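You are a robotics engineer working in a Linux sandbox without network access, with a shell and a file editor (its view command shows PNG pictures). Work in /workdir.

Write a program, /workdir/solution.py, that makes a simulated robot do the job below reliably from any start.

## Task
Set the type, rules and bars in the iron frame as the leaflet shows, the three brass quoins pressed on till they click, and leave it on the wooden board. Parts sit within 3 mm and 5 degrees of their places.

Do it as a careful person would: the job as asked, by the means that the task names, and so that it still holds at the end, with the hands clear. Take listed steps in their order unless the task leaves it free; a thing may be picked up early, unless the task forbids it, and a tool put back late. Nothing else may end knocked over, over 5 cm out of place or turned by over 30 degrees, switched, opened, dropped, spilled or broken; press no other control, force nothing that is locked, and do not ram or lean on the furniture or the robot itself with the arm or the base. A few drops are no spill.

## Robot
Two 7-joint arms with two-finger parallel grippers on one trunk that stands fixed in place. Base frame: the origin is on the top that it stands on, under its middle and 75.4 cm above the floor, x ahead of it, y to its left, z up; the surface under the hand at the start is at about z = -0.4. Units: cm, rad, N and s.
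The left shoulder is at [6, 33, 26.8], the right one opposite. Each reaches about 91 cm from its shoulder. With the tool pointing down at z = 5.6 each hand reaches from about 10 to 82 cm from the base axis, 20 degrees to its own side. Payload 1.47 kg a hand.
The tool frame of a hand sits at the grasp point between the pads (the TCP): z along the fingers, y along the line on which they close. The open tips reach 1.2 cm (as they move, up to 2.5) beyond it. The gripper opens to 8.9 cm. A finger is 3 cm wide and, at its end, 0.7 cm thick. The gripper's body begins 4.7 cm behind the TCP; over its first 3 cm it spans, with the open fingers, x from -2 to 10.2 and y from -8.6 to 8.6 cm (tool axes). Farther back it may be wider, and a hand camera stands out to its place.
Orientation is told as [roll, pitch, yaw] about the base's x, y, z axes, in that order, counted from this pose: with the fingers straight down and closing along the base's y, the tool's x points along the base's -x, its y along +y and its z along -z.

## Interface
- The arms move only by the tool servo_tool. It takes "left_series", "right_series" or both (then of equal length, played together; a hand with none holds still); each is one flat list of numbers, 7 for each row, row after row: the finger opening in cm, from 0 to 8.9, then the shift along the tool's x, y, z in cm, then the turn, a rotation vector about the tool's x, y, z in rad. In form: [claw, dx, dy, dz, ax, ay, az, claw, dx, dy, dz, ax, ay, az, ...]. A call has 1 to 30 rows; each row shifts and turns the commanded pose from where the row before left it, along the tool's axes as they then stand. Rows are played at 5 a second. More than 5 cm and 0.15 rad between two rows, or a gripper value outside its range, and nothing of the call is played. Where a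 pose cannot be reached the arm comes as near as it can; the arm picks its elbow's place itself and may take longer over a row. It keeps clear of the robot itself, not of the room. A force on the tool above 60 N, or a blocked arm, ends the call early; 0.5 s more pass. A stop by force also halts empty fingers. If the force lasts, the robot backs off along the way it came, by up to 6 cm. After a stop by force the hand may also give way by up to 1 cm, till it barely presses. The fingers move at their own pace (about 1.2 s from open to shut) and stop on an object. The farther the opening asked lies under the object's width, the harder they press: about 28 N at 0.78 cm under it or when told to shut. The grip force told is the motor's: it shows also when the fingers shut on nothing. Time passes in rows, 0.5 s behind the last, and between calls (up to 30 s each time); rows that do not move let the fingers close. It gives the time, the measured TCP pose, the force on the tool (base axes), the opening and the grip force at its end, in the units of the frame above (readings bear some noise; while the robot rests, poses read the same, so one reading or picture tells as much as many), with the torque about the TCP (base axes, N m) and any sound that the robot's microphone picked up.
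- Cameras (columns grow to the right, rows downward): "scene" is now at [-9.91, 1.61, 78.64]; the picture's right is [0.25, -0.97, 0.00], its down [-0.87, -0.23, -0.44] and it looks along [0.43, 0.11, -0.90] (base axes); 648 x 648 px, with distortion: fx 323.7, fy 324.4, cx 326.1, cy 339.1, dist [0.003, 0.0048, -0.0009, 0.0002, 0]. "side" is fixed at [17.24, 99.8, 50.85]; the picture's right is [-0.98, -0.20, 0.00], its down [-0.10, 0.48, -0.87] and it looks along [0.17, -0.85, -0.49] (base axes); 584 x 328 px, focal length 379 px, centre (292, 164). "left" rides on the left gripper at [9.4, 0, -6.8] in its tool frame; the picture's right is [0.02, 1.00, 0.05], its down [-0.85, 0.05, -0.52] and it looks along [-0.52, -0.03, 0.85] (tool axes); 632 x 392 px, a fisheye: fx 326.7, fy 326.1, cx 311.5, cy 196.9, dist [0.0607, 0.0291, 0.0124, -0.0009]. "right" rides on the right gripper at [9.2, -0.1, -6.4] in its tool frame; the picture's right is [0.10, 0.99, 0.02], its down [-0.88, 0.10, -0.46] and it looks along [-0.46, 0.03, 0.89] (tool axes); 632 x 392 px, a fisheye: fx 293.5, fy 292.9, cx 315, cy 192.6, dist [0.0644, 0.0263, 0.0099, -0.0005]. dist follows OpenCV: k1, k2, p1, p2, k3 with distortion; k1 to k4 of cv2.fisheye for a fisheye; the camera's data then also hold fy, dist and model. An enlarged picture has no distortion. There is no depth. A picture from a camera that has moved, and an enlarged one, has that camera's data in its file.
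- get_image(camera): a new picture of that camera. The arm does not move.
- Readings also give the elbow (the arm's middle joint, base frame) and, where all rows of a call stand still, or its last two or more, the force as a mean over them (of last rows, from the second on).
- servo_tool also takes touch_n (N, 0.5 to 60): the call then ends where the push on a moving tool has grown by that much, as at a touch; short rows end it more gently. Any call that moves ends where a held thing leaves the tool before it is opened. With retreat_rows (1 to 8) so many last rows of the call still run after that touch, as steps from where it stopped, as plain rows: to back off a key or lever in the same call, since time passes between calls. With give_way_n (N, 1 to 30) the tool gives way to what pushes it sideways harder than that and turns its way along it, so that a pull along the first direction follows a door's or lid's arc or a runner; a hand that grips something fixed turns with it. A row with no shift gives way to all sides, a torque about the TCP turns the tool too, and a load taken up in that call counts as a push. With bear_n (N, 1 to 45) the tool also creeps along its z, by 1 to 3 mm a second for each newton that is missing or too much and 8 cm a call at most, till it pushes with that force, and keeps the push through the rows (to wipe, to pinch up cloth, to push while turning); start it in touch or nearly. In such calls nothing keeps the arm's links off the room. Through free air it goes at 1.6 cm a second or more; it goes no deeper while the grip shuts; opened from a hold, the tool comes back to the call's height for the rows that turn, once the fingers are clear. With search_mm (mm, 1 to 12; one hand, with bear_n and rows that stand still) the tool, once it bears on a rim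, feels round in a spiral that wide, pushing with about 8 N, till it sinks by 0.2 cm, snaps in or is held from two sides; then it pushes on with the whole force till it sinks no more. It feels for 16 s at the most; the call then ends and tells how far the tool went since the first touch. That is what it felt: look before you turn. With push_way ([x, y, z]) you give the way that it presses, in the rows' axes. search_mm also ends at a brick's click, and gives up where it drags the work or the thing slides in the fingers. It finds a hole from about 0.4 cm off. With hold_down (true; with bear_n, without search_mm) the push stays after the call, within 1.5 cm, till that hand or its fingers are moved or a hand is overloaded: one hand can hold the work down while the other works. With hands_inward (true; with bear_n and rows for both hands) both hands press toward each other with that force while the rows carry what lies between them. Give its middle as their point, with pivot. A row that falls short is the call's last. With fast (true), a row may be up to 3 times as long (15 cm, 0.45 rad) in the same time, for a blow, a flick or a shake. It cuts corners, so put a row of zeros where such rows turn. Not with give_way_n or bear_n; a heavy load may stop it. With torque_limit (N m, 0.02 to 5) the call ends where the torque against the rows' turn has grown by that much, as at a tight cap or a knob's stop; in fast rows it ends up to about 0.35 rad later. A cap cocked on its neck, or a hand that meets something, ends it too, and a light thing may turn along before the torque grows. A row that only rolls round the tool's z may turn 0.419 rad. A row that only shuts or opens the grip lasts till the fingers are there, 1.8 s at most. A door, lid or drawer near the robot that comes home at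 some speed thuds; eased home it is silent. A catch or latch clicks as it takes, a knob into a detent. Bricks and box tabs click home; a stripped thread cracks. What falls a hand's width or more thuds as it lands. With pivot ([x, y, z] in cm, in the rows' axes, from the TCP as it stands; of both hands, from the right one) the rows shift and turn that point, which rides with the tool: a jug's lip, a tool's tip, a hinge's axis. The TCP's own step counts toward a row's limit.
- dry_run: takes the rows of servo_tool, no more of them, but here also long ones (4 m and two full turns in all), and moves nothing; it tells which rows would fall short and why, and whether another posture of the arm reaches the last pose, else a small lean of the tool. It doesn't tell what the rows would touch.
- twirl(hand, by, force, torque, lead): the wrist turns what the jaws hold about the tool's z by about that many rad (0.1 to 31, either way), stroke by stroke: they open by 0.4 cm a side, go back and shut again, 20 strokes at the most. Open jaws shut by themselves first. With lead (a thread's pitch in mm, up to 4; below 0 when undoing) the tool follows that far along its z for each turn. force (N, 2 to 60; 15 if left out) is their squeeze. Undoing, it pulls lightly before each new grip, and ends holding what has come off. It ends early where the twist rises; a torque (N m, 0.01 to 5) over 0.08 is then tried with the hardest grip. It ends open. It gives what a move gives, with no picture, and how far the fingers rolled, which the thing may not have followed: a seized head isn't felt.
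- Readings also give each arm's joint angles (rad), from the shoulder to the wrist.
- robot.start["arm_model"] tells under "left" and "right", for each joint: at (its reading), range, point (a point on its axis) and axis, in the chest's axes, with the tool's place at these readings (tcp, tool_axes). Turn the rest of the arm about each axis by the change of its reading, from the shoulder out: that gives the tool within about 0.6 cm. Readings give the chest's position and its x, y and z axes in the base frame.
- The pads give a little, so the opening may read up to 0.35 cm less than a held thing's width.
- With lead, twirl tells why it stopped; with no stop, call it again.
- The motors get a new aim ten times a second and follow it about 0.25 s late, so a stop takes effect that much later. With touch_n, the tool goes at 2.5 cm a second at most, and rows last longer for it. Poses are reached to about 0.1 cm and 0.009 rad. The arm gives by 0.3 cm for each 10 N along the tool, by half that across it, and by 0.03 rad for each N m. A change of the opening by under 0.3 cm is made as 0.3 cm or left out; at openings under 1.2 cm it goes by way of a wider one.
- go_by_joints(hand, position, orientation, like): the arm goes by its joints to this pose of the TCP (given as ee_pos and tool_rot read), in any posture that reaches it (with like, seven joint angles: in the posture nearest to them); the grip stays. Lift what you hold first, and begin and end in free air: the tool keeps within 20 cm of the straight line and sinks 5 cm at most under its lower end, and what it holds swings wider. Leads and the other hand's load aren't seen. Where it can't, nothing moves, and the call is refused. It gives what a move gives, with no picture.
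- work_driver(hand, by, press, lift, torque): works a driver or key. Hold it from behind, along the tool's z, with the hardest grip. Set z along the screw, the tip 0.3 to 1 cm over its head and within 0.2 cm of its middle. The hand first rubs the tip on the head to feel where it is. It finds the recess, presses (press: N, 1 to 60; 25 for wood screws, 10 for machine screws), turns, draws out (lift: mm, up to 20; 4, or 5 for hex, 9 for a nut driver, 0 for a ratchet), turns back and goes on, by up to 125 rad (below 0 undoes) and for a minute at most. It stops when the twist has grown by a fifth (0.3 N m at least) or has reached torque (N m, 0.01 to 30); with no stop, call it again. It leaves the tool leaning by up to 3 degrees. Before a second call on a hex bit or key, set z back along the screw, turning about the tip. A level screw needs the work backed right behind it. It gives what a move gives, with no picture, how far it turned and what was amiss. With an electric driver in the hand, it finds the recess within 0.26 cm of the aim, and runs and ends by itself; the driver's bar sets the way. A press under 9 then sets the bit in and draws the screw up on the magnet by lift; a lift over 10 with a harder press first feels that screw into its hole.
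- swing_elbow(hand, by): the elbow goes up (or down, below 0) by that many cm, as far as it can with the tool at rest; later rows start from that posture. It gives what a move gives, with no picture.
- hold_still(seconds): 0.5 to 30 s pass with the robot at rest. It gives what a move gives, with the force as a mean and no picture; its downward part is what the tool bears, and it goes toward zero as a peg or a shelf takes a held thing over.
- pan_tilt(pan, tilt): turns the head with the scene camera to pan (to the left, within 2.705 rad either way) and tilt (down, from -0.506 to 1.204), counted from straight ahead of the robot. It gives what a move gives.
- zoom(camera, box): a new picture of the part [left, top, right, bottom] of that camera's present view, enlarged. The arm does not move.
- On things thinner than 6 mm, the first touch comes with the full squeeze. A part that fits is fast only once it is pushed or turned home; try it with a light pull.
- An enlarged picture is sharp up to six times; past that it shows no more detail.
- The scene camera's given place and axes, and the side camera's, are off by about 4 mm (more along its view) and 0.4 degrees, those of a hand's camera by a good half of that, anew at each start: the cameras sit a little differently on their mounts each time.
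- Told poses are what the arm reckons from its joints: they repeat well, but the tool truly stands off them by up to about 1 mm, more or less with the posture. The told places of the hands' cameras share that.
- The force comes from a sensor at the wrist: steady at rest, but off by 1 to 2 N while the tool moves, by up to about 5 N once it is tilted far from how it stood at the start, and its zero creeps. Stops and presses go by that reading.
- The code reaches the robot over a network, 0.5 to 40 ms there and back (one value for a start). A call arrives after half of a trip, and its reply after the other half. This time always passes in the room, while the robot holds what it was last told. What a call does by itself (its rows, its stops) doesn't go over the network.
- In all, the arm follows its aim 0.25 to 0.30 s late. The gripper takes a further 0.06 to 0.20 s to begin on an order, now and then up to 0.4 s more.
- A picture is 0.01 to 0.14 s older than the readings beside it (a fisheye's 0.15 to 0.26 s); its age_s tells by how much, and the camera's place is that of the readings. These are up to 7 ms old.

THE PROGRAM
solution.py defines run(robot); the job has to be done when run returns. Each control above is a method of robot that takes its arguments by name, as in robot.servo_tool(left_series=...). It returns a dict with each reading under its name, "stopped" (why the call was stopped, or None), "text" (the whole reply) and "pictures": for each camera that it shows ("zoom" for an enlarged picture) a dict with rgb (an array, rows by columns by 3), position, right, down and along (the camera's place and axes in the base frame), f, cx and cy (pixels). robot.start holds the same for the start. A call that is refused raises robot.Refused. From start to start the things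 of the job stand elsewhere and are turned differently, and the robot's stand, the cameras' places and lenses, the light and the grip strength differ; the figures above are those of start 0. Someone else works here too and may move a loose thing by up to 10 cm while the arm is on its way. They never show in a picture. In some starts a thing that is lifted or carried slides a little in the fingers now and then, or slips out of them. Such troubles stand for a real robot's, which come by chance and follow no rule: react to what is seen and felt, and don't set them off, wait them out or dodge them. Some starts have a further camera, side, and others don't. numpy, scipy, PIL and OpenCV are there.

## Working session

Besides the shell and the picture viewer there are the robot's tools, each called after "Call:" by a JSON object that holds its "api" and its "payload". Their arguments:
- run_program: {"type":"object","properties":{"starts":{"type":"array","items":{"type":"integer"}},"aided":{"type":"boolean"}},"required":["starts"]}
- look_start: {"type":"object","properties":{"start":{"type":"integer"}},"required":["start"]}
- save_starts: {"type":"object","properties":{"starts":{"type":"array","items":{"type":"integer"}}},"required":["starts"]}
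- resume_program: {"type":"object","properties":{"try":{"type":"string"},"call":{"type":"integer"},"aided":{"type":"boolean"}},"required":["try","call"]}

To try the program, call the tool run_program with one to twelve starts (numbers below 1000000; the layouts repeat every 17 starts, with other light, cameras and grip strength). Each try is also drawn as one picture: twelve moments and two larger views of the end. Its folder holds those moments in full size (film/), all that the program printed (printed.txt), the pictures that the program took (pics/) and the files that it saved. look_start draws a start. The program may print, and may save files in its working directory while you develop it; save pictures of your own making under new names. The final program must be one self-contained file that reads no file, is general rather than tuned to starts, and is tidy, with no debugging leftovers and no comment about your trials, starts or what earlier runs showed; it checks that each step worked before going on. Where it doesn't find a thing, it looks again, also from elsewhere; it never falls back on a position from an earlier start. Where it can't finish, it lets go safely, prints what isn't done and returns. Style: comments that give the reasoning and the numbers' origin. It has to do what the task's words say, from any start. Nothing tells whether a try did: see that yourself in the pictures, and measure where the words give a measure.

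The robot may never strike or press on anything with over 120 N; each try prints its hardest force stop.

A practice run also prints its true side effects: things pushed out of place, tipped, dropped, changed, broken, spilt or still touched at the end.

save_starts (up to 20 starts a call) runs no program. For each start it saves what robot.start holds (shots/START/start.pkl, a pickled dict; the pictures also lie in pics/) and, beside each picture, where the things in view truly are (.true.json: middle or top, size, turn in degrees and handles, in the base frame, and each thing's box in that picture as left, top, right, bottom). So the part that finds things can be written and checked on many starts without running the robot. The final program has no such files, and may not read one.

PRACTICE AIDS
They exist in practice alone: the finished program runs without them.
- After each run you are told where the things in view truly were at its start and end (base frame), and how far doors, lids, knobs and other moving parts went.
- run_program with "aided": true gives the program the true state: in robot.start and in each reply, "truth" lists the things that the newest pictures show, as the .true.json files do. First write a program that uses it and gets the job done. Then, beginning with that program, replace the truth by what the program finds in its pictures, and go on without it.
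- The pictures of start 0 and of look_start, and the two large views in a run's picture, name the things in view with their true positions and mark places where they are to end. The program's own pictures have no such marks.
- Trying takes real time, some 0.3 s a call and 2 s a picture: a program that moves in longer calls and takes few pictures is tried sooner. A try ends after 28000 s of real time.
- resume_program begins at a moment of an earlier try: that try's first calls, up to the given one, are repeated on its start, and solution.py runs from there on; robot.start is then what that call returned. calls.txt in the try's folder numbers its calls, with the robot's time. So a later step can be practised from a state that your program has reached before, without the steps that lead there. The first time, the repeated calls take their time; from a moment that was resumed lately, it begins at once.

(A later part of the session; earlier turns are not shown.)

```bash
cd /workdir && cat src/d_arm.py src/z_dev.py
```

```text
# ---------------------------------------------------------------- the arms

WIDE = 8.9
HIGH = 14.0     # a height of the TCP at which a hand, even a loaded one, is 5 cm over all parts
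DOWN = np.diag([-1.0, 1.0, -1.0])       # the tool's axes at zero roll, pitch and yaw
SHOULDERS = {"left": np.array([6.0, 33.0]), "right": np.array([6.0, -33.0])}
# A finger is a plate with a rib on its back that starts a little above the tip.
FINGER_HALF, PLATE, RIB_HALF, RIB, RIB_START = 1.5, 0.68, 0.8, 1.25, 0.78
PAD = 0.6       # from the tip to the middle of the patch that holds a part


def tip_reach(opening):
    """How far the tips stand beyond the TCP: they swing on 5.47 cm links, from 1.2 to 2.5."""
    return 2.5 - 5.47 + np.sqrt(5.47 ** 2 - (opening / 2 - 0.9) ** 2)


def tool_axes(heading, lean=0.0):
    """Fingers down at this yaw; a lean above 0 raises the camera's side of the hand."""
    return turn(Z * heading) @ DOWN @ turn(Y * lean)


def heading_of(pose):
    return np.arctan2(-pose[0, 1], pose[1, 1])


def finger_boxes(pose, opening, closed=None, grow=0.0):
    """The room that the fingers take between the openings `closed` and `opening`."""
    closed = opening if closed is None else closed
    inner, outer, tip = closed / 2 - grow, opening / 2 + grow, tip_reach(closed) + grow
    return [Box(pose, (-half - grow, side * inner, tip - 4.5),
                (half + grow, side * (outer + thick), tip - start))
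            for half, thick, start in ((FINGER_HALF, PLATE, 0), (RIB_HALF, RIB, RIB_START))
            for side in (-1, 1)]


def palm_boxes(pose, opening):
    """The fingers' linkages, the gripper's body and the camera."""
    knuckle = tip_reach(opening) - 4.0
    links = [Box(pose, (-1.4, side * (opening / 2 - 0.2), -9),
                 (1.4, side * (opening / 2 + out), knuckle - back))
             for out, back in ((1.8, 0), (4.2, 1.2)) for side in (-1, 1)]
    return links + [Box(pose, (-3.8, -5.2, -18), (3.2, 5.2, -4.7)),
                    Box(pose, (7.6, -2, -9.5), (11, 2, -5.6))]


class Arm:
    """One arm.  `aim` follows the pose that the robot was last told, from which rows count."""

    def __init__(self, robot, name):
        self.robot, self.name, self.shoulder = robot, name, SHOULDERS[name]
        self.side = np.sign(self.shoulder[1])
        self.reply = robot.start
        self.aim, self.claw, self.clicks = self.pose, WIDE, 0
        model = robot.start["arm_model"][name]
        self.wrist_sense = -np.sign(np.dot(model["axis"][6], np.array(model["tool_axes"])[2]))
        self.lens = robot.start["pictures"][name]
        axes = np.array([self.lens[k] for k in ("right", "down", "along")]).T
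        self.mount = inverse(self.pose) @ make_pose(self.lens["position"], axes)
        self.camera_error = np.zeros(6)
        self.level = None       # the board's height as this arm feels it
        self.fixtures = []      # tall things to keep clear of on the way
        self.mishaps = []       # poses at which the present step went wrong

    @property
    def pose(self):
        axes = Rotation.from_euler("xyz", self.reply[self.name + "_tool_rot"]).as_matrix()
        return make_pose(self.reply[self.name + "_ee_pos"], axes @ DOWN)

    @property
    def opening(self):
        return self.reply[self.name + "_grip_width"]

    @property
    def force(self):
        return np.array(self.reply[self.name + "_wrist_force"])

    @property
    def joints(self):
        return self.reply[self.name + "_joint angles"]

    def rows(self, goals, claw, step, spin):
        rows, start = [], self.aim
        for goal, length in zip(goals, np.broadcast_to(step, len(goals))):
            shift = goal[:3, 3] - start[:3, 3]
            twist = Rotation.from_matrix(start[:3, :3].T @ goal[:3, :3]).as_rotvec()
            n = int(np.ceil(max(np.linalg.norm(shift) / length, np.linalg.norm(twist) / spin, 0.1)))
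            for k in range(n):
                axes = start[:3, :3] @ turn(twist * k / n)
                rows.append([claw, *(shift @ axes / n), *(twist / n)])
            start = goal
        return rows

    def series(self, rows):
        return {self.name + "_series": [float(value) for row in rows for value in row]}

    def play(self, rows, **options):
        """Play the rows, listening for a catch to take; False if something stopped them."""
        for k in range(0, len(rows), 30):
            self.reply = self.robot.servo_tool(**self.series(rows[k:k + 30]), **options)
            self.clicks += bool(re.search("heard:.*(snap|click)", self.reply["text"]))
            if self.reply["stopped"]:
                return False
        return True

    def move(self, *goals, claw=None, step=4.0, rest=0, **options):
        """Go through the poses in straight lines, `step` cm a row; True if the tool got there."""
        self.claw = self.claw if claw is None else float(np.clip(claw, 0, WIDE))
        rows = self.rows(goals, self.claw, step, 0.145) + [[self.claw] + [0] * 6] * rest
        goal = goals[-1] if goals else self.aim
        played = self.play(rows, **options)
        miss = inverse(goal) @ self.pose
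        twist = Rotation.from_matrix(miss[:3, :3]).as_rotvec()
        if not played or np.linalg.norm(miss[:3, 3]) > 0.4 or np.linalg.norm(twist) > 0.04:
            self.aim = self.pose
            return False
        # Each arrival is off by a chance half millimetre; only a lasting offset is taken over.
        self.aim = goal @ make_pose(0.3 * miss[:3, 3], turn(0.3 * twist)) if goals else goal
        return True

    def rise(self, by, **options):
        return self.move(shifted(self.aim, Z * by), step=1.2, **options)

    def press(self, most):
        """From a touch, bear down ever harder till it clicks or the force is reached; then ease off.

        Under load the arm gives outward, by about 1 cm to 25 N, so each step also
        yields to the sideways force.  A step adds 8 N at the most.
        """
        start, zero, clicks = self.aim, self.force, self.clicks
        for _ in range(20):
            goal = shifted(self.aim, (*(self.force - zero)[:2] / 25, -0.24))
            if not self.play(self.rows([goal], self.claw, 0.2, 1)):
                self.aim = self.pose
                return
            self.aim = goal
            if self.clicks > clicks or (self.force - zero)[2] > most or self.pose[2, 3] < start[2, 3] - 0.7:
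                break
        self.move(start, step=0.6)

    def grip(self, opening):
        self.move(claw=opening, rest=1)

    def holds(self, width):
        # The pads give, so the opening reads up to 0.35 cm short.
        return -0.45 < self.opening - width < 0.2

    def polar(self, pose):
        """Bearing and distance from the shoulder, and the wrist's winding from 0 to 2 pi.

        The last joint's two ends both lie where the camera is on the shoulder's side.
        """
        x, y = pose[:2, 3] - self.shoulder
        bearing = np.arctan2(y, x)
        return np.array([bearing, np.hypot(x, y), (heading_of(pose) - bearing) % (2 * PI)])

    def effort(self, *poses):
        """A price for visiting the poses.

        It counts reach, turning, nearing the wrist's ends, and doing again what just failed.
        """
        _, radii, windings = np.transpose([self.polar(pose) for pose in (self.aim, *poses)])
        repeats = [mismatch(*pair) for pair in itertools.product(poses, self.mishaps)]
        return (radii[1] / 10 + 0.15 * abs(np.diff(windings)).sum()
                + 4 * np.maximum(abs(windings[1:] - PI) - 2.7, 0).sum()
                + 2 * sum(distance < 8 and angle < 0.6 for distance, angle in repeats))

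    def turning_spot(self, position):
        """The nearest place at which the hand can turn right round.

        The camera sweeps 11 cm about the tool, 6 cm above the TCP, and the arm's
        own base leaves it room from some 24 cm off the shoulder's axis.
        """
        steps = np.mgrid[-25:26, -25:26, :1].reshape(3, -1).T
        spots = position + steps
        free = np.linalg.norm(spots[:, :2] - self.shoulder, axis=1) > 24
        free &= (steps[:, 0] >= 0) | (spots[:, 0] > self.shoulder[0])
        for box in self.fixtures:
            free &= box.distance(spots + 6 * Z) > 12.5
        return spots[np.argmin(np.linalg.norm(steps, axis=1) + 99 * ~free)]

    def route(self, goal, height):
        """Poses up to `height`, round the arm's base and down, turning the way the wrist allows."""
        up, over = (shifted(pose, Z * max(0, height - pose[2, 3])) for pose in (self.aim, goal))
        start, end = self.polar(up), self.polar(over)
        wrist = PI + self.wrist_sense * self.joints[6]
        start[2] = wrist + wrap(start[2] - wrist)
        if abs(start[2] + wrap(end[2] - start[2]) - PI) < PI + 0.15:
            end[2] = start[2] + wrap(end[2] - start[2])
        tilts = [turn(-Z * heading_of(pose)) @ pose[:3, :3] for pose in (up, over)]
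        twist = Rotation.from_matrix(tilts[0].T @ tilts[1]).as_rotvec()
        swing, _, wind = end - start
        poses = [self.aim, up]
        if mismatch(up, over)[0] > 8 or abs(swing + wind) > 0.3:
            n = int(np.ceil(max(abs(swing), abs(swing + wind), 0.1) / 0.42))
            for share in np.linspace(0, 1, n + 1):
                bearing, radius, winding = start + (end - start) * share
                x, y = self.shoulder + radius * np.array([np.cos(bearing), np.sin(bearing)])
                x = min(x, max(up[0, 3], over[0, 3], self.shoulder[0] + 27))    # no wide swing ahead
                spot = np.array([x, y, np.interp(share, (0, 1), (up[2, 3], over[2, 3]))])
                axes = turn(Z * (bearing + winding)) @ tilts[0] @ turn(twist * share)
                poses.append(make_pose(self.turning_spot(spot), axes))
        poses += [over, goal]
        return [pose for last, pose in zip(poses, poses[1:]) if sum(mismatch(last, pose)) > 1e-3]

    def unwind(self, pose):
        """Go by the joints to a free spot over the pose, with the arm in one upright plane.

        The first and third joint wind up against each other as the arm folds and
        stretches, till one is at its end.  The tool may sink by 5 cm on this way.
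        """
        self.rise(max(0, HIGH - self.aim[2, 3]))
        self.move(make_pose(self.turning_spot(self.aim[:3, 3]), self.aim[:3, :3]), step=2.5)
        pose = make_pose(self.turning_spot(np.r_[pose[:2, 3], max(pose[2, 3], HIGH)]), pose[:3, :3])
        bearing, _, winding = self.polar(pose)
        plain = [-self.side * bearing, 0, 0, 2.4, 0, 0.9, self.wrist_sense * (winding - PI)]
        try:
            self.reply = self.robot.go_by_joints(
                hand=self.name, position=pose[:3, 3].tolist(), like=np.array(plain).tolist(),
                orientation=Rotation.from_matrix(pose[:3, :3] @ DOWN).as_euler("xyz").tolist())
        except self.robot.Refused:
            return
        self.aim = self.pose

    def limber_up(self, goal):
        """Unwind before a long way, on which a wound arm winds up further; else only if need be.

        With a load it is put off, since it takes the hand high up.
        """
        early = 1.0 if self.opening > self.claw + 0.25 else 0.6
        if abs(self.joints[2]) > (early if mismatch(self.aim, goal)[0] > 12 else 1.35):
            self.unwind(self.aim)

    def travel(self, goal, height, claw=None, step=4.0):
        """Go to the goal by way of that height; True if the tool got there."""
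        self.limber_up(goal)
        # Two rows of rest, because a picture is up to a quarter second older than the readings.
        arrived = self.move(*self.route(goal, height), claw=claw, step=step, rest=2)
        if not arrived and not self.reply["stopped"]:
            self.unwind(goal)
            arrived = self.move(*self.route(goal, height), step=step, rest=2)
        return arrived

    def reaches(self, pose):
        """Whether the arm could come down to the pose from where it is."""
        self.limber_up(pose)
        try:
            rows = self.rows(self.route(pose, pose[2, 3] + 6), 5, 99, 9)
            return "fall short" not in self.robot.dry_run(**self.series(rows))["text"]
        except self.robot.Refused:
            return False

    def park(self, bearing=0.7):
        """Stand off to the arm's own side."""
        x, y = self.shoulder + 32 * np.array([np.cos(bearing), self.side * np.sin(bearing)])
        goal = make_pose((x, y, 26), tool_axes(self.side * (bearing + PI / 2)))
        if np.linalg.norm(goal - self.pose) > 0.5:
            self.travel(goal, HIGH)

    def outline(self):
        return finger_boxes(self.pose, self.opening, grow=0.12) + palm_boxes(self.pose, self.opening)

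    def look(self, box=None):
        """A view from the hand's camera; with `box`, that part of it enlarged."""
        if box is None:
            picture = self.robot.get_image(camera=self.name)["pictures"][self.name]
        else:
            picture = self.robot.zoom(camera=self.name, box=box)["pictures"]["zoom"]
        view = View(picture, self.outline())
        view.correct(self.camera_error)
        return view




# ======== development logging (not part of the final program)
import time as _t, builtins as _b, pickle as _p, traceback as _tb
_N=[0]; _AB=[]; _LIM=900
def log(*a):
    with open('log.txt','a') as f: _b.print(*a,file=f)
def print(*a): log('PRINT',*a)
def P(p):
    if p is None: return None
    return '(%.2f %.2f %.2f y%.1f t%.0f)'%(*p[:3,3],np.degrees(yaw_of(p)),np.degrees(np.arccos(np.clip(p[2,2],-1,1))))
def _name(shape): return [k for k,v in SHAPES.items() if v is shape][0]
class Spy:
    def __init__(s,r): s._r=r; s.start=r.start; s.Refused=r.Refused
    def __getattr__(s,n):
        f=getattr(s._r,n)
        def g(**k):
            _N[0]+=1
            if _t.process_time()>_LIM and not _AB: _AB.append(1); raise Lost('DEV ABORT')
            try: r=f(**k)
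            except s._r.Refused as e: log('#%d'%_N[0],n,'REFUSED',e); raise
            hs=[h for h in('left','right') if h+'_series' in k or k.get('hand')==h]
            ex=[l[:170] for l in r['text'].split('\n') if not l.startswith(('left_','right_','chest','head ','clock','left joints','right joints'))]
            o={a:b for a,b in k.items() if 'series' not in a and a!='box'}
            if hs and n!='dry_run':
                for h in hs: log('#%d'%_N[0],r['clock'],h[0].upper(),r[h+'_ee_pos'],np.degrees(r[h+'_tool_rot']).round().astype(int).tolist(),'F',r[h+'_wrist_force'],'w',r[h+'_grip_width'],r[h+'_gripper_force'],'J',np.round(r[h+'_joint angles'],1)[[0,2,6]].tolist(),o or '',ex or '','ST' if r['stopped'] else '')
            else: log('#%d'%_N[0],n,o or '',ex if n=='dry_run' else '')
            for pic in r.get('pictures',{}).values(): pic['call']=_N[0]
            return r
        return g
def _wrap(owner,name,say):
    f=owner[name] if isinstance(owner,dict) else getattr(owner,name)
    def g(*a,**k):
        t=_t.process_time(); r=f(*a,**k); m=say(r,*a,**k)
        if m: log('   ',name,m,'%.1fs'%(_t.process_time()-t))
        return r
    if isinstance(owner,dict): owner[name]=g
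    else: setattr(owner,name,g)
def _rel(r,view,shape,pose,*a,**k):
    with open('fits.pkl','ab') as f: _p.dump((view.picture.get('call'),view.eye,view.axes,_name(shape),pose,r[0],r[1],[(b.axes,b.middle,b.half) for b in [*view.blocks,*(a[1] if len(a)>1 else [])]]),f)
    if a[0]==3: return
    return '%s %s %.2f d%.2f'%(_name(shape),P(r[0]),r[1],np.linalg.norm((r[0]-pose)[:3,3]))
_wrap(globals(),'relocate',_rel)
_wrap(Bench,'calibrate_arm',lambda r,s,a:'%s %s %s'%(a.camera_error[:3].round(2),np.degrees(a.camera_error[3:]).round(2),P(s.frame)))
_wrap(Bench,'survey',lambda r,s,*a:'missing %s '%list(s.missing().elements())+' '.join(p.kind+P(p.pose) for p in s.loose))
_wrap(Handler,'choose_grasp',lambda r,s,p,*a:'%s h%.0f tilt%.0f w%.1f o%.2f %s'%(r.arm.name,np.degrees(heading_of(r.pose)),np.degrees(np.arcsin(r.pose[2,0])),r.width,r.opening,P(p.pose)))
_sp=Job.advance
def _set_part(s,*a,**k):
    st={k:v for k,v in s.__dict__.items() if k in('frame','board','level','head_error')}
    st.update(loose=[(p.kind,p.pose) for p in s.loose],set=[(p.kind,p.pose) for p in s.set.values()],arms=[{k:({a:b for a,b in v.items() if a!='pictures'} if k=='reply' else v) for k,v in m.__dict__.items() if k in('reply','aim','claw','clicks','camera_error','level','wrist_sense')} for m in s.arms])
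    with open('state.pkl','ab') as f: _p.dump((_N[0],st),f)
    return _sp(s,*a,**k)
Job.advance=_set_part
_wrap(Bench,'look_for',lambda r,s,*a:'%s %s %.2f'%(a[0],P(r[0].pose),r[2]))
for _n in ('hand_over','put_aside','drag_clear','make_room','move_aside','check_set'):
    def _mk(f,n):
        def g(*a,**k): log('  >>',n,[x.kind for x in a if isinstance(x,Part)]); return f(*a,**k)
        return g
    setattr(Job,_n,_mk(getattr(Job,_n),_n))
_lg=Job.let_go
def _let_go(s):
    _lg(s)
    if s.frame is not None and s.arms[1].level is not None:
        arm,views=s.look_around(s.frame[:3,3]); o=[]
        s.frame=refine(views,SHAPES['frame'],shifted(s.frame,Z*(arm.level-s.frame[2,3])),FLAT,s.contents(s.frame,.1),(.2,.15,.1))
        for place,part in s.set.items():
            if not part.shape.ink:
                w=s.frame@place.pose; p=refine(views,part.shape,s.frame@part.pose,ANY_HEIGHT,s.in_the_way(part,w)); o.append((inverse(s.frame)@p-place.pose)[:3,3].round(2).tolist())
        log('FINAL',len(s.set),o); _b.print('set',len(s.set)); arm.park()
Job.let_go=_let_go
_run=run
def run(robot):
    t=_t.time()
    try: _run(Spy(robot))
    except Exception: log(_tb.format_exc()); _b.print('CRASH',_tb.format_exc()[-400:])
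    log('real',round(_t.time()-t),'cpu',round(_t.process_time()))
```

```bash
cd /workdir && cat src/e_bench.py
```

```text
# ---------------------------------------------------------------- what lies where

class Trouble(Exception):
    """A step did not work; the message says what was seen or felt."""


class Hemmed(Trouble):
    """The fingers have no room beside a part."""


class Lost(Exception):
    """A thing has been looked for everywhere, in vain."""


class Part:
    """A part.  Its pose is in the base frame or, while it is held or set, the tool's or frame's."""

    def __init__(self, kind, pose):
        self.kind, self.shape, self.pose = kind, SHAPES[kind], pose

    def box(self, grow=0.0):
        return self.shape.box(self.pose, grow)

    def face_up(self):
        return self.pose[2, 2] > abs(self.pose[2, :2]).max()


def leaflet():
    """The parts at their places in the frame, in the order of the leaflet's steps 2 to 10."""
    places, down = [], 0.0

    def put(kind, right, down, yaw=0.0):
        places.append(Part(kind, flat_pose(CORNER[0] + right, CORNER[1] - down, BED, yaw)))

    for line in ("rule", "star,N,E,P,O,star", "rule", "O,I,D,U,T,S", "rule"):
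        right = 0.0
        for kind in line.split(","):
            width, depth, _ = SHAPES[kind].size
            put(kind, right + width / 2, down + depth / 2)
            right += width
        down += depth
    half = SHAPES["long bar"].size[1] / 2
    put("long bar", right / 2, down + half)
    put("short bar", right + half, down / 2, PI / 2)
    return places + [Part("quoin", flat_pose(x, y, BED)) for x, y in PINS]


PLACES = leaflet()


class Bench:
    """Keeps track of the frame, the loose parts and the parts that are set."""

    def __init__(self, robot):
        self.robot = robot
        self.arms = [Arm(robot, name) for name in SHOULDERS]
        self.frame, self.board, self.fixtures = None, None, []
        self.level = 0.5        # the board's top, good to 1 cm until it has been felt
        self.head_error = np.zeros(3)
        self.loose, self.set = [], {}       # the latter by their places
        self.subject = None     # the part that was last worked on, where it was last known

    # -- solids

    def walls(self):
        x, y, top = np.array(FRAME_SIZE) * (0.5, 0.5, 1)
        return [Box(self.frame, (s * x, s * y, 0), (s * a, s * b, top))
                for a, b in ((-x, y - WALL), (x - WALL, -y)) for s in (-1, 1)]

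    def pins(self):
        return [Box(self.frame, (a - PIN_RADIUS, b - PIN_RADIUS, 0),
                    (a + PIN_RADIUS, b + PIN_RADIUS, BED + PIN_HIGH)) for a, b in PINS]

    def ground(self):
        """The frame's floor, the board and the table."""
        return [Box(self.frame, (*CORNER, 0), (*-CORNER, BED)),
                Box(self.board, (*-BOARD_HALF, -BOARD_THICK), (*BOARD_HALF, 0)),
                Box(self.board, (-99, -99, -9), (99, 99, -BOARD_THICK))]

    def contents(self, frame, grow=0.0):
        return [part.shape.box(frame @ part.pose, grow) for part in self.set.values()]

    def solids(self, near, within, but=None, grow=0.0):
        """The pieces of the frame and the parts, except `but`, that lie around a point."""
        parts = [*self.loose, *self.set.values()]
        boxes = [part.box(grow) for part in self.loose] + self.contents(self.frame, grow)
        boxes = [box for box, part in zip(boxes, parts) if part is not but]
        return [box for box in boxes + self.walls() + self.pins() if box.distance(near) < within]

    def in_the_way(self, part, pose):
        """What may hide some of a part at that pose from a camera."""
        box = part.shape.box(pose)
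        return [other for other in self.solids(box.middle, 12, part, -0.12) if other.gap(box) < 3]

    def in_frame(self, point):
        return (abs(apply(inverse(self.frame), point)[:2]) < abs(CORNER)).all()

    def floors(self, point):
        """The heights over the board at which a thing there may stand."""
        if self.in_frame(point):
            return np.array([BED])
        well_on = (abs(apply(inverse(self.board), point)[:2]) < BOARD_HALF - 2).all()
        return np.array([0] if well_on else [0, -BOARD_THICK])

    def lies_flat(self, part):
        box = part.box()
        return (box.upper_face()[1][2] > 0.9999
                and abs(self.level + self.floors(box.middle) - box.foot).min() < 0.3)

    def make_way(self, arm):
        for other in self.arms:
            if other is not arm:
                other.park()

    def nearest_arm(self, point):
        arm = min(self.arms, key=lambda arm: np.linalg.norm(point[:2] - arm.shoulder))
        self.make_way(arm)
        return arm

    # -- searching; each view comes with the spots in it to search, and how far around them

    def head_views(self):
        for arm in self.arms:
            arm.park(0.15)      # turned farther out, a shoulder would hide the board from the head
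        self.robot.pan_tilt(pan=0.0, tilt=1.15)
        head, views = View(self.robot.get_image(camera="scene")["pictures"]["scene"]), []
        for middle in (0, 38, -38):
            # Enlarged to 56 cm a side, a picture has about ten pixels to the cm.
            corners = head.project(np.array([(x, middle + y, 2) for x in (-3, 53) for y in (-27, 27)]))
            box = np.clip([corners.min(0), corners.max(0)], 0, head.log.shape[1::-1])
            picture = self.robot.zoom(camera="scene", box=box.ravel().tolist())["pictures"]["zoom"]
            view = View(picture)
            view.eye += self.head_error
            views.append((view, [(x, middle + y) for x in (12, 38) for y in (-11, 11)], 13))
        return views

    def hand_views(self):
        """The arms' bases hide what lies behind them, so the hands look back from outside."""
        for bearing in (0.45, -0.35, 1.2, -1.1):
            for arm in self.arms:
                out = turn(Z * arm.side * bearing) @ X
                self.make_way(arm)
                arm.travel(make_pose((*(arm.shoulder + 27 * out[:2]), 26),
                                     tool_axes(arm.side * bearing + PI)), 20)
                rows, columns = arm.lens["rgb"].shape[:2]
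                view = arm.look([0.2 * columns, 0.0, 0.8 * columns, 0.6 * rows])
                yield view, [arm.shoulder + (far * out + aside * np.cross(Z, out))[:2]
                             for far in (13, 30) for aside in (-9, 9)], 11

    def find_frame(self, views):
        shape = SHAPES["frame"]
        for view, spots, reach in itertools.chain(views, self.hand_views()):
            starts = [pose @ flat_pose(0, 0, 0, yaw) for spot in spots for yaw in (0, PI)
                      for pose, _ in guesses([view], shape, (*spot, self.level), reach, {}, most=2)]
            pose, score = best(relocate(view, shape, pose, 1, self.contents(pose, 0.1))
                               for pose in starts)
            if score > 0.3:
                pose, score = find_height(view, shape, pose, self.contents(pose, 0.1))
            if score > 0.55:
                return pose
        raise Trouble("the iron frame is nowhere to be seen")

    def missing(self):
        return Counter(p.kind for p in PLACES) - Counter(p.kind for p in [*self.loose, *self.set])

    def has_room(self, part):
        """Whether a part could stand there; what shows behind the board is print on the leaflet."""
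        box = part.box()
        x, y, _ = apply(inverse(self.board), box.middle)
        taken = [other.box() for other in self.loose] + [SHAPES["frame"].box(self.frame)]
        return (y < 16 or abs(x) > 27) and least_gap([box], taken) > -0.45

    def discover(self, view, spots, reach):
        """What in a view may be a missing part that stands upright, with a rank for each."""
        for spot in spots:
            plans = {}
            for kind in self.missing():
                shape = SHAPES[kind]
                for pose, _ in guesses([view], shape, (*spot, self.level), reach, plans, most=6):
                    part = Part(kind, pose)
                    if self.has_room(part):
                        part.pose, score = fit(view, shape, pose, self.in_the_way(part, pose))
                        # A bar fits on a rule, the short bar on the long: the richer shape goes first.
                        if score > SURE:
                            yield score + 0.12 * bool(shape.ink) + 0.02 * shape.size[0], part, view

    def survey(self, views):
        """Find the missing parts that stand round the frame, first in these views from the head."""
        known, found = self.loose, []
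        for batch in itertools.chain([views], zip(self.hand_views())):
            self.loose = list(known)
            found += [find for search in batch for find in self.discover(*search)]
            for _, part, view in sorted(found, key=lambda find: -find[0]):
                if self.has_room(part):
                    if part.kind in TYPE:
                        part = Part(*read_letter(view, part.pose, self.in_the_way(part, part.pose)))
                    if part.kind in self.missing():
                        self.loose.append(part)
            if not self.missing():
                break

    # -- looking closely

    def follow_frame(self, arm, view):
        """Measure the frame anew in a hand's view.

        Where only one of its ends shows, it also fits a wall's thickness off,
        so a jump has to fit far better than staying.
        """
        shape, pose = SHAPES["frame"], shifted(self.frame, Z * (arm.level - self.frame[2, 3]))
        blocks = [part.box(0.1) for part in self.loose if part.box().gap(shape.box(pose)) < 3]
        blocks += self.contents(pose, 0.1)
        near, far = (relocate(view, shape, pose, reach, blocks) for reach in (0.4, 2))
        pose, score = far if far[1] > near[1] + 0.2 else near
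        if score < 0.3:
            raise Trouble("the frame is not where it was")
        self.frame = pose

    def measure(self, arm, view, part, reach=1.3):
        """Measure a loose part anew in a hand's view; False if it is not there."""
        blocks, box = self.in_the_way(part, part.pose), part.box()
        fixed = [other for other in self.contents(self.frame) + self.walls() if other.gap(box) < 3]
        rises = arm.level + self.floors(box.middle) - box.foot if self.lies_flat(part) else [0]
        pose, score = best(relocate(view, part.shape, shifted(part.pose, Z * rise), reach, blocks,
                                    possible=lambda p: least_gap([part.shape.box(p)], fixed) > -0.3)
                           for rise in rises)
        if score > LIKELY:
            part.pose = pose
        return score > LIKELY

    def inspect(self, arm, part):
        """Look at a loose part and what lies round it."""
        view = arm.look()
        if not self.measure(arm, view, part):
            raise Trouble(f"the {part.kind} is not where it was")
        if part.kind in TYPE and part.face_up() and self.lies_flat(part):
            blocks = self.in_the_way(part, part.pose)
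            kind, part.pose = read_letter(view, part.pose, blocks)
            if kind != part.kind:
                if likeness(view, kind, part.pose, blocks) > 0.7:
                    # Its namesake must then be misread too, and is to be looked for again.
                    self.loose = [p for p in self.loose if p.kind != kind] + [Part(kind, part.pose)]
                raise Trouble(f"what was taken for the {part.kind} looks like the {kind}")
        for other in self.loose:
            if (other is not part and other.box().gap(part.box()) < 3.5
                    and in_sight(view, other.shape, other.pose) > 0.7):
                self.measure(arm, view, other)

    def look_around(self, spot):
        """Views of a spot from three sides."""
        arm, views = self.nearest_arm(spot), []
        stand = make_pose(arm.turning_spot(np.r_[spot[:2], HIGH]))
        for winding in sorted((PI - 2, PI, PI + 2), reverse=bool(arm.polar(arm.aim)[2] > PI)):
            arm.travel(make_pose(stand[:3, 3], tool_axes(arm.polar(stand)[0] + winding)), HIGH, WIDE)
            views.append(arm.look())
        return arm, views

    def look_for(self, kind, spot):
        """Search round a spot for a part, however it lies; gives it, the views, and a score."""
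        shape, (arm, views) = SHAPES[kind], self.look_around(spot)
        for other in self.loose:
            view = max(views, key=lambda view: in_sight(view, other.shape, other.pose))
            if other.box().distance(spot) < 10 and in_sight(view, other.shape, other.pose) > 0.7:
                self.measure(arm, view, other)
        walls, others = self.walls(), [part.box() for part in self.loose] + self.contents(self.frame)

        def doubt(box):
            # It cannot float, nor be in the floor or a wall, but it may have knocked a part aside.
            core = Box(make_pose(box.middle), [-0.2] * 3, [0.2] * 3)
            over = box.foot - arm.level - self.floors(box.middle)
            to_wall, to_part = least_gap([box], walls), least_gap([box], others)
            return (max(0, -0.4 - over.max(), min(*over, to_wall, to_part) - 0.4)
                    + max(0, -0.25 - to_wall) + 0.2 * max(0, -0.2 - to_part)
                    + (least_gap([core], others + self.fixtures[1:]) < 0))

        levels = arm.level + np.r_[-BOARD_THICK, np.linspace(0, BED + TYPE_HIGH, 6)]
        solids = self.solids(spot, 25, grow=-0.12)
        pose, score = find_fallen(views, kind, spot, 12, levels, solids, doubt)
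        for level in arm.level + self.floors(shape.box(pose).middle):
            distance, angle = mismatch(levelled(shape, pose, level), pose)
            if distance < 0.35 and angle < 0.13:
                pose = levelled(shape, pose, level)
        return Part(kind, pose), views, score

    def likely_spots(self, kind, last):
        """Where a part was last, then where it is seen standing, then all over the board."""
        yield last
        known = len(self.loose)
        self.survey(self.head_views())
        for part in self.loose[known:]:
            if part.kind == kind:
                self.loose.remove(part)
                yield part.pose[:3, 3]
        spots = apply(self.board, list(itertools.product(range(-40, 41, 20), (-26, -8, 9), [0])))
        yield from sorted(spots[spots[:, 0] > 0], key=lambda spot: np.linalg.norm(spot - last))

    def search(self, kind, last):
        """Find a part again.  The longer nothing better turns up, the less sure a find need be.

        The least scores lie just above what stray edges get for a letter, a quoin and a bar.
        """
        finds, least = [], 0.66 if kind in TYPE else 0.53 if kind == "quoin" else 0.58
        for spot in self.likely_spots(kind, last):
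            part, views, score = self.look_for(kind, spot)
            unmoved = np.linalg.norm(part.box().middle - last) < 0.7
            finds.append(((part, views), score + 0.1 * unmoved))
            (part, views), score = best(finds)
            if score > max(least, 0.72 - 0.04 * len(finds)):
                # If it lies behind the board, the leaflet stands farther back than was allowed for.
                card = self.fixtures[0]
                card.middle += self.board[:3, 1] * max(0, 1.5 - card.gap(part.box()))
                self.loose.append(part)
                self.subject = part
                return self.check_set(views, part.box())
        raise Lost(f"the {kind} is nowhere to be seen")

    def disturbed(self, views, near):
        """The places near a block whose parts these views show shifted or toppled.

        Only the last two that were set can topple; the others hold each other up.
        """
        for place, part in self.set.items():
            shape, was = part.shape, self.frame @ part.pose
            blocks = self.in_the_way(part, was)
            clear = [view for view in views if in_sight(view, shape, was, blocks) > 0.5]
            if not clear or not shape.period or shape.box(was).gap(near) > 3:
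                continue
            # Amid its neighbours a block has hardly any edges, but its letter still shows.
            if part.kind in TYPE and max(likeness(v, part.kind, was, blocks) for v in clear) > 0.45:
                continue
            stays = max(fit(view, shape, was, blocks)[1] for view in clear)
            pose, score = best(relocate(view, shape, was, 2, blocks) for view in clear)
            gaps = HOMEWARD @ (part.pose - inverse(self.frame) @ pose)[:3, 3]
            if score > max(LIKELY, stays + 0.15) and gaps.max() > 0.4 and gaps.min() > -0.3:
                yield place, pose
            elif stays < 0.35 and place in list(self.set)[-2:]:
                yield from ((later, self.frame @ self.set[later].pose) for later in self.set
                            if PLACES.index(later) >= PLACES.index(place) and later.shape.period)

    def check_set(self, views, near):
        """What has been knocked out of its place counts as loose again."""
        for place, pose in dict(self.disturbed(views, near)).items():
            del self.set[place]
            self.loose.append(Part(place.kind, pose))

    # -- getting ready

    def calibrate_arm(self, arm):
        """Feel the frame's floor, then look at the frame from four sides to true the camera."""
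        shape = SHAPES["frame"]

        def look_from(quarter, height, aside):
            axes = tool_axes(yaw_of(self.frame) + PI / 2 + arm.side * quarter * PI / 2)
            arm.travel(make_pose(self.frame[:3, 3] + axes @ (2.5, aside, -height), axes), 10, WIDE)
            return arm.look()

        self.make_way(arm)
        views = [look_from(0.4, 17, 0)]
        pose, score = find_height(views[0], shape, self.frame)
        if score < LIKELY:
            raise Trouble("the frame is not where it was seen")
        self.frame = pose
        floor = make_pose(apply(pose, (0, 0, BED + tip_reach(2))), arm.aim[:3, :3])
        arm.move(shifted(floor, Z * 3), claw=2, step=2.5)
        if arm.move(shifted(floor, Z), shifted(floor, -1.5 * Z), step=(0.45, 0.12), touch_n=3):
            raise Trouble("the frame's floor was not felt")
        level = arm.pose[2, 3] - tip_reach(2) - BED
        arm.move(shifted(floor, Z * 5))
        if abs(level - pose[2, 3]) > 1.3:
            raise Trouble("the frame's floor is not at the height at which it was seen")
        self.level = arm.level = self.frame[2, 3] = level
        views += [look_from(*stand) for stand in ((1, 12, 4), (2, 9, -4), (2, 16, 5), (3, 12, 3))]
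        if min(in_sight(view, shape, self.frame) for view in views) < 0.2:
            raise Trouble("the hand cannot look at the frame from all sides")
        result, score = best(calibrate(views, self.frame, shift)
                             for shift in itertools.product(np.linspace(-0.5, 0.5, 5), repeat=3))
        if score < 0.5:
            raise Trouble("the views of the frame do not agree")
        arm.camera_error, self.frame = result

    def get_ready(self):
        views = self.head_views()
        self.frame = seen = self.find_frame(views)
        # The frame is laid out 2 cm short of the middle of the 82 x 30 cm board, and the leaflet
        # leans back behind that.  The other fixtures are the head's pole and its foot.
        self.board = self.frame @ flat_pose(0, 2, 0)
        self.fixtures = [
            Box(self.board @ make_pose((0, 16.5, 0), turn(-X * 0.25)), (-27, 0, -2), (27, 50, 45)),
            Box(np.eye(4), (-9, -3, 7), (7, 3, 30)), Box(np.eye(4), (-7, -5.5, -2), (5.5, 5.5, 9))]
        for arm in self.arms:
            arm.fixtures = self.fixtures
            for tries_left in (2, 1, 0):
                try:
                    self.calibrate_arm(arm)
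                    break
                except Trouble:
                    if not tries_left:
                        raise
                    views = self.head_views()
                    self.frame = seen = self.find_frame(views)
        self.board[2, 3] = self.level
        # The head's camera may be a centimetre off; the frame, as the hands saw it, tells how.
        self.head_error = np.clip((self.frame - seen)[:3, 3], -2, 2)
        for view, _, _ in views:
            view.eye += self.head_error
        self.survey(views)
```

```bash
cd /workdir && cat src/f_job.py
```

```text
# ---------------------------------------------------------------- handling a part

SQUEEZE = 0.8       # so far under a part's width the jaws press with their full 28 N
RELEASE = 0.36      # just over the least change of the opening that the jaws make
TOUCH = 3.5         # clear of the force reading's 2 N of error, a third of what shifts the frame
CLEAR = 4.0         # over the board; the tallest part stands 3.6 cm high in the frame

Grasp = namedtuple("Grasp", "arm pose width opening goal")


def holds(part):
    """Ways to take a part by its upper side: what speaks against each, the tool's pose, the width."""
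    box = part.box()
    upward, up, high = box.upper_face()
    play = box.half[0] - FINGER_HALF if box.half[0] > 3 else 1.0 if part.face_up() else 1.5
    sides = [(box.axes[:, k] * sign, 2 * box.half[k], play)
             for k in range(3) for sign in (-1, 1) if k != upward and box.half[k] < 3]
    # Heights of the tips over the part's underside, with their drawbacks.  The higher ones keep
    # the ribs above the neighbours, or the tips above the frame's wall.
    heights, off_middle = {0.55: 0, 1.25: 1.5, 1.6: 5}, 0.5
    if not part.face_up():
        heights = {max(0.2, high - 0.7): 3, max(0.2, high - 1.3): 0}
        if part.kind == "quoin":
            # Between a bar and the wall only the fingers' corners get at it, in line with the gap.
            heights = {1.2: 3, 0.5: 0}
            sides += [(turn(up * skew) @ closing, width, play) for skew in (0.1, -0.1, 0.2, -0.2)
                      for closing, width, play in sides if width > 3]
    elif part.shape.stuff == "hardwood":
        heights, off_middle = {1.05: 0}, -2     # high up and by an end, for the way it is laid
    elif part.kind == "quoin":
        radius, shoulder = QUOIN_PROFILE[3]
        sides = [(box.axes @ turn(Z * k * PI / 6) @ X, 2 * radius, 0) for k in range(12)]
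        heights = {shoulder + 0.25: 0}
    for (closing, width, play), tips, lean in itertools.product(
            sides, heights, (0, 0.25, -0.25, 0.5, -0.5, 0.8)):
        lengthwise = np.cross(up, closing)
        axes = np.c_[lengthwise, closing, -up] @ turn(Y * lean)
        pad = box.middle + up * (tips - high / 2 + FINGER_HALF * abs(np.sin(lean)) + PAD * np.cos(lean))
        for along in np.unique(np.linspace(-play, play, 5 if play < 2 else 9)):
            position = pad + lengthwise * along - axes[:, 2] * (tip_reach(width) - PAD)
            drawback = heights[tips] + 3 * abs(lean) + off_middle * abs(along)
            yield drawback, make_pose(position, axes), width


def receptions(part, width):
    """Ways for the other hand to take over a held part, a quarter turn nearer to its top.

    Gives what speaks against each, and the grasp, with its pose in the part's axes.
    """
    def outline(pose, closed):
        return finger_boxes(pose, closed + 1.2, closed) + palm_boxes(pose, closed + 1.2)

    giver = outline(np.eye(4), width)
    by_its_foot = part.pose[2, 2] > 0.7
    for lie in [turn(way * PI / 2) for way in (Y, -Y)] if by_its_foot else [np.eye(3)]:
        goal = make_pose(axes=lie)
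        for drawback, pose, across in holds(Part(part.kind, goal)):
            grasp = Grasp(None, inverse(goal) @ pose, across, across + 1.2, goal)
            taker = part.pose @ grasp.pose
            room = least_gap(outline(taker, across), giver) if abs(taker[2, 2]) < 0.5 else 0
            if room > 0.3:
                yield drawback + 5 * max(0, 0.9 - room), grasp


class Handler(Bench):
    """Takes parts up and puts them down."""

    def __init__(self, robot):
        super().__init__(robot)
        self.held = None        # the grasp and the part, with its pose in the tool's axes
        self.tried = []         # answers on reach, kept for like poses

    def reaches(self, arm, pose):
        for other, earlier, answer in self.tried:
            distance, angle = mismatch(earlier, pose)
            if other is arm and distance < 0.7 and angle < 0.1:
                return answer
        self.make_way(arm)
        self.tried.append((arm, pose, arm.reaches(pose)))
        return self.tried[-1][2]

    def choose_grasp(self, part, goals, to_pass):
        """The best grasp to bring the part to one of the goals, or `to_pass` it to the other hand."""
        box = part.box()
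        solids = self.solids(box.middle, 20, part) + self.fixtures
        solids += [floor for floor in self.ground()
                   if floor.top > box.foot + 0.3 or not self.lies_flat(part)]
        options = []
        for drawback, pose, width in holds(part):
            room = least_gap(finger_boxes(pose, width), solids, sideways=True)
            opening = width + min(room, 1.2)    # half of the room on either face of a finger
            if room < 0.3 or least_gap(palm_boxes(pose, opening), solids) < 0.5:
                continue
            for arm, goal in itertools.product(self.arms, goals):
                end = goal @ inverse(part.pose) @ pose
                cost = drawback + 3 * max(0, 0.9 - room) + arm.effort(pose, end)
                options.append((cost, end, Grasp(arm, pose, width, opening, goal)))
        for _, end, grasp in sorted(options, key=lambda option: option[0]):
            held = Part(part.kind, inverse(grasp.pose) @ part.pose)
            if ((not to_pass or any(receptions(held, grasp.width)))
                    and self.reaches(grasp.arm, grasp.pose) and self.reaches(grasp.arm, end)):
                return grasp
        raise Hemmed(f"no hand can get at the {part.kind}")

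    def take(self, part, goals, to_pass=False):
        """Look at the part on the way down, till it stays where it is expected, and grip it."""
        self.subject, self.tried, height = part, [], 6.0
        grasp = self.choose_grasp(part, goals, to_pass)
        for _ in range(6):
            arm, last = grasp.arm, grasp
            self.make_way(arm)
            over = shifted(grasp.pose, Z * height)
            if not arm.travel(over, over[2, 3], grasp.opening):
                raise Trouble(f"the hand did not get over the {part.kind}")
            self.inspect(arm, part)
            grasp = self.choose_grasp(part, goals, to_pass)
            distance, angle = mismatch(last.pose, grasp.pose)
            same = grasp.arm is arm and distance < 2.2 and angle < 0.3
            if same and height < 6:
                break
            height = 3.0 if same else 6.0
        else:
            raise Trouble(f"the looks at the {part.kind} do not agree")
        self.close_on(part, grasp)
        self.loose.remove(part)
        return grasp

    def close_on(self, part, grasp):
        arm, closing = grasp.arm, grasp.pose[:3, 1]
        start = shifted(grasp.pose, 2.6 * unit(Z - closing * closing[2]))
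        if not arm.move(start, grasp.pose, claw=grasp.opening, step=0.5, touch_n=TOUCH):
            raise Trouble(f"the fingers met something on the way down to the {part.kind}")
        arm.grip(grasp.width - SQUEEZE)
        if not arm.holds(grasp.width):
            arm.grip(grasp.opening)
            raise Trouble(f"the fingers did not close on the {part.kind}")
        # The pads centre and square the part; along them it stays where it was.
        hold = inverse(grasp.pose) @ part.pose
        hold[::2, 3] = (inverse(arm.pose) @ part.pose)[::2, 3]
        self.held = grasp, Part(part.kind, hold)

    def carry(self, goal):
        """Bring the held part over the goal, and look there how it sits in the fingers."""
        (arm, _, width, _, _), part = self.held
        over = goal @ inverse(part.pose)
        over[2, 3] = max(pose[2, 3] - part.shape.box(pose @ part.pose).foot
                         for pose in (arm.aim, over)) + self.level + CLEAR
        if not arm.travel(over, over[2, 3], step=2.5) or not arm.holds(width):
            raise Trouble(f"the {part.kind} did not come along")
        return self.check_hold()

    def check_hold(self):
        """See how far the held part has slid down between the pads; gives the view.

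        A rule or bar runs straight under the camera, which cannot tell its depth: that is left to touch.
        """
        arm, part = self.held[0].arm, self.held[1]
        view, shape, was, closing = arm.look(), part.shape, arm.pose @ part.pose, arm.pose[:3, 1]
        fingers, view.blocks = view.blocks, []      # the camera looks in between the pads
        down = unit(closing * closing[2] - Z)
        free = np.array([[*closing, 0, 0, 0], [*down, 0, 0, 0], [0, 0, 0, *down]])
        poses = [refine([view], shape, shifted(was, down * far), free) for far in np.linspace(0, 1.2, 7)]
        pose, score = best((pose, judge(view, shape, pose) - 0.1 * mismatch(pose, was)[0]) for pose in poses)
        slide = (pose - was)[:3, 3] @ down
        log("    INHAND", part.kind, round(slide, 2), 0, round(score, 2))
        _rel((pose, score), view, shape, was, 0)
        if score > LIKELY and slide > 0.2 and not shape.slender:
            log("    SLID", part.kind, round(slide, 2))
            part.pose = inverse(arm.pose) @ shifted(was, slide * down)
        view.blocks = fingers + [shape.box(arm.pose @ part.pose, 0.2)]
        return view

    def lower(self, down):
        """Let the held part down till it bears; gives how far the tool then is above `down`."""
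        (arm, _, width, _, _), part = self.held
        arm.move(shifted(down, Z * 3), step=1.5)
        arm.move(shifted(down, Z * 0.4), shifted(down, -Z * 0.5), step=(0.5, 0.15), touch_n=TOUCH)
        if not arm.holds(width):
            raise Trouble(f"the {part.kind} left the fingers")
        return arm.pose[2, 3] - down[2, 3]

    def release(self, floor, by=RELEASE):
        """Leave the held part on that floor and draw the fingers out."""
        (arm, _, width, _, _), part = self.held
        part.pose = levelled(part.shape, arm.pose @ part.pose, arm.level + floor)
        self.subject, self.held = part, None
        self.loose.append(part)
        arm.grip(width + by)
        arm.move(shifted(arm.aim, Z * 3.5), step=1.0)
        return part

    # -- putting things right

    def put_aside(self):
        """Lay the held part at a free place on the board, on the face turned away from the hand."""
        (arm, _, width, _, goal), part = self.held
        solids, options = self.solids(self.frame[:3, 3], 99) + self.fixtures, []
        solids.append(SHAPES["frame"].box(self.frame))
        for x, y, eighth in itertools.product(range(-36, 37, 2), range(-11, 12, 2), range(8)):
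            pose = resting(part.shape, turn(Z * eighth * PI / 4) @ goal[:3, :3],
                           *apply(self.board, (x, y, 0)))
            box, tool = part.shape.box(pose), pose @ inverse(part.pose)
            if ((abs(apply(inverse(self.board), box.corners()))[:, :2] < BOARD_HALF - 2).all()
                    and arm.polar(tool)[1] < 62 and all(a.polar(tool)[1] > 20 for a in self.arms)):
                options.append((0.3 * arm.effort(tool) - min(least_gap([box], solids), 3.5), tool))
        for _, tool in sorted(options, key=lambda option: option[0])[:200]:
            if least_gap(palm_boxes(tool, width + 1.2), solids) > 0.5 and self.reaches(arm, tool):
                self.carry(tool @ part.pose)
                if self.lower(tool) < 1.6:
                    return self.release(0, 1.2)
                break
        raise Trouble(f"the {part.kind} cannot be laid aside")

    def hand_over(self):
        """Pass the held part to the other hand; the two meet at a right angle, both slanting down."""
        (giver, _, width, _, _), part = self.held
        taker = next(arm for arm in self.arms if arm is not giver)
        _, grasp = min(receptions(part, width), key=lambda option: option[0], default=(0, None))
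        if not grasp:
            return
        theirs = (part.pose @ grasp.pose)[:3, 2]
        axes = Rotation.align_vectors([-Z, -giver.side * Y], [unit(Z + theirs), unit(Z - theirs)])[0]
        axes, back = axes.as_matrix(), make_pose(-10 * Z)

        def room(meeting):
            boxes = palm_boxes(meeting, WIDE) + palm_boxes(meeting @ part.pose @ grasp.pose, WIDE)
            return min(5, least_gap([*boxes, part.shape.box(meeting @ part.pose)], self.fixtures))

        spots = itertools.product((30, 27, 24, 21), (0, -5, 5), [self.level + 10])
        meeting = max((make_pose(spot - axes @ part.box().middle, axes) for spot in spots), key=room)
        if not (giver.travel(meeting @ back, HIGH, step=2.5)
                and taker.travel(meeting @ part.pose @ grasp.pose @ back, HIGH, grasp.opening)
                and giver.move(meeting, step=1.5, rest=2)):
            raise Trouble(f"the hands did not meet with the {part.kind}")
        self.check_hold()
        pose = giver.pose @ part.pose @ grasp.pose
        taker.move(pose @ make_pose(-6 * Z), pose, step=0.5, touch_n=TOUCH)
        if mismatch(taker.pose, pose)[0] < 0.4:
            taker.grip(grasp.width - SQUEEZE)
        if taker.holds(grasp.width):
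            self.held = grasp._replace(arm=taker), Part(part.kind, inverse(grasp.pose))
            giver.grip(width + 1.2)
        else:
            taker.grip(grasp.opening)
        for arm in sorted(self.arms, key=lambda arm: arm is self.held[0].arm):
            arm.move(arm.aim @ back, step=1.2)

    def move_aside(self, part, turning=False):
        """Move a part to a free place; `turning` it, if it can be, a quarter turn towards face up."""
        goals = [levelled(part.shape, part.pose, part.box().foot)]
        try:
            self.take(part, goals, turning)
        except Hemmed:
            if not turning:
                raise
            return self.move_aside(part)
        if turning:
            self.hand_over()
            self.make_way(self.held[0].arm)
        return self.put_aside()

    def drag_clear(self, part):
        """Draw a part away from what hems it in, with the shut fingertips on its top."""
        box = part.box()
        arm, solids = self.nearest_arm(box.middle), self.solids(box.middle, 16, part) + self.fixtures

        def merit(shift):
            rooms = [least_gap([part.shape.box(shifted(part.pose, shift * share))], solids, True)
                     for share in np.linspace(0, 1, 7)]
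            return min(rooms[-1], 2) + 9 * (min(rooms) - rooms[0]) + 0.01 * shift[0]

        shift = max((turn(Z * (yaw_of(self.frame) + k * PI / 8)) @ X * far
                     for k in range(16) for far in (1, 2, 3)), key=merit)
        spot = np.r_[box.middle[:2], box.top + tip_reach(0)] + 0.3 * unit(shift)
        top = min((make_pose(spot, tool_axes(yaw_of(self.frame) + k * PI / 4)) for k in range(8)),
                  key=lambda pose: arm.effort(pose) - 9 * min(0.3, least_gap(
                      finger_boxes(pose, 0) + palm_boxes(pose, 0), solids)))
        if not arm.travel(shifted(top, Z * 2), top[2, 3] + 4, 0):
            raise Trouble(f"no hand reaches the {part.kind}")
        arm.grip(0)
        if not arm.move(shifted(top, Z * (box.middle[2] - box.top)), step=0.15, touch_n=TOUCH):
            arm.move(rest=5, bear_n=4)
            arm.move(shifted(arm.aim, shift), step=0.2, bear_n=4)
        arm.rise(5)
        self.loose.remove(part)
        self.search(part.kind, box.middle)

    def make_room(self, part):
        for other in sorted(self.loose, key=lambda other: other.box().gap(part.box())):
            if other is not part and other.box().gap(part.box()) < 2.5:
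                try:
                    return self.move_aside(other)
                except Hemmed:
                    continue
        self.subject = part
        return self.drag_clear(part)

    def lift_clear(self):
        """Lift the hands off the work and open the empty ones; note where a part has left them."""
        for arm in self.arms:
            holding = self.held and self.held[0].arm is arm
            arm.grip(arm.claw if holding else arm.opening + RELEASE)
            if holding and not arm.holds(self.held[0].width):
                self.subject, self.held, holding = self.held[1], None, False
                self.subject.pose = arm.pose @ self.subject.pose
            arm.rise(max(0, self.level + 10 - arm.aim[2, 3]))
            if not holding:
                arm.grip(WIDE)

    def recover(self):
        """After a step has gone wrong, see anew where the frame and the part concerned are."""
        for arm in self.arms:
            arm.mishaps.append(arm.aim)
        self.lift_clear()
        seen = self.find_frame(self.head_views())
        seen[2, 3] = self.frame[2, 3]
        distance, angle = mismatch(seen, self.frame)
        if distance > 1 or angle > 0.05:    # more than the head's camera errs
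            self.frame = seen
        if self.held and self.held[0].arm.holds(self.held[0].width):
            return self.put_aside()
        self.lift_clear()
        self.loose = [part for part in self.loose if part is not self.subject]
        if self.subject and self.subject.kind in self.missing():
            self.search(self.subject.kind, self.subject.box().middle)

    def let_go(self):
        """Put down what is still held, at a free place or else right below, and stand off."""
        self.lift_clear()
        try:
            if self.held:
                self.put_aside()
        except Trouble:
            arm = self.held[0].arm
            arm.move(shifted(arm.aim, Z * (self.level - arm.aim[2, 3])), step=0.3, touch_n=TOUCH)
            self.release(0, 1.2)
        for arm in self.arms:
            arm.park()
```

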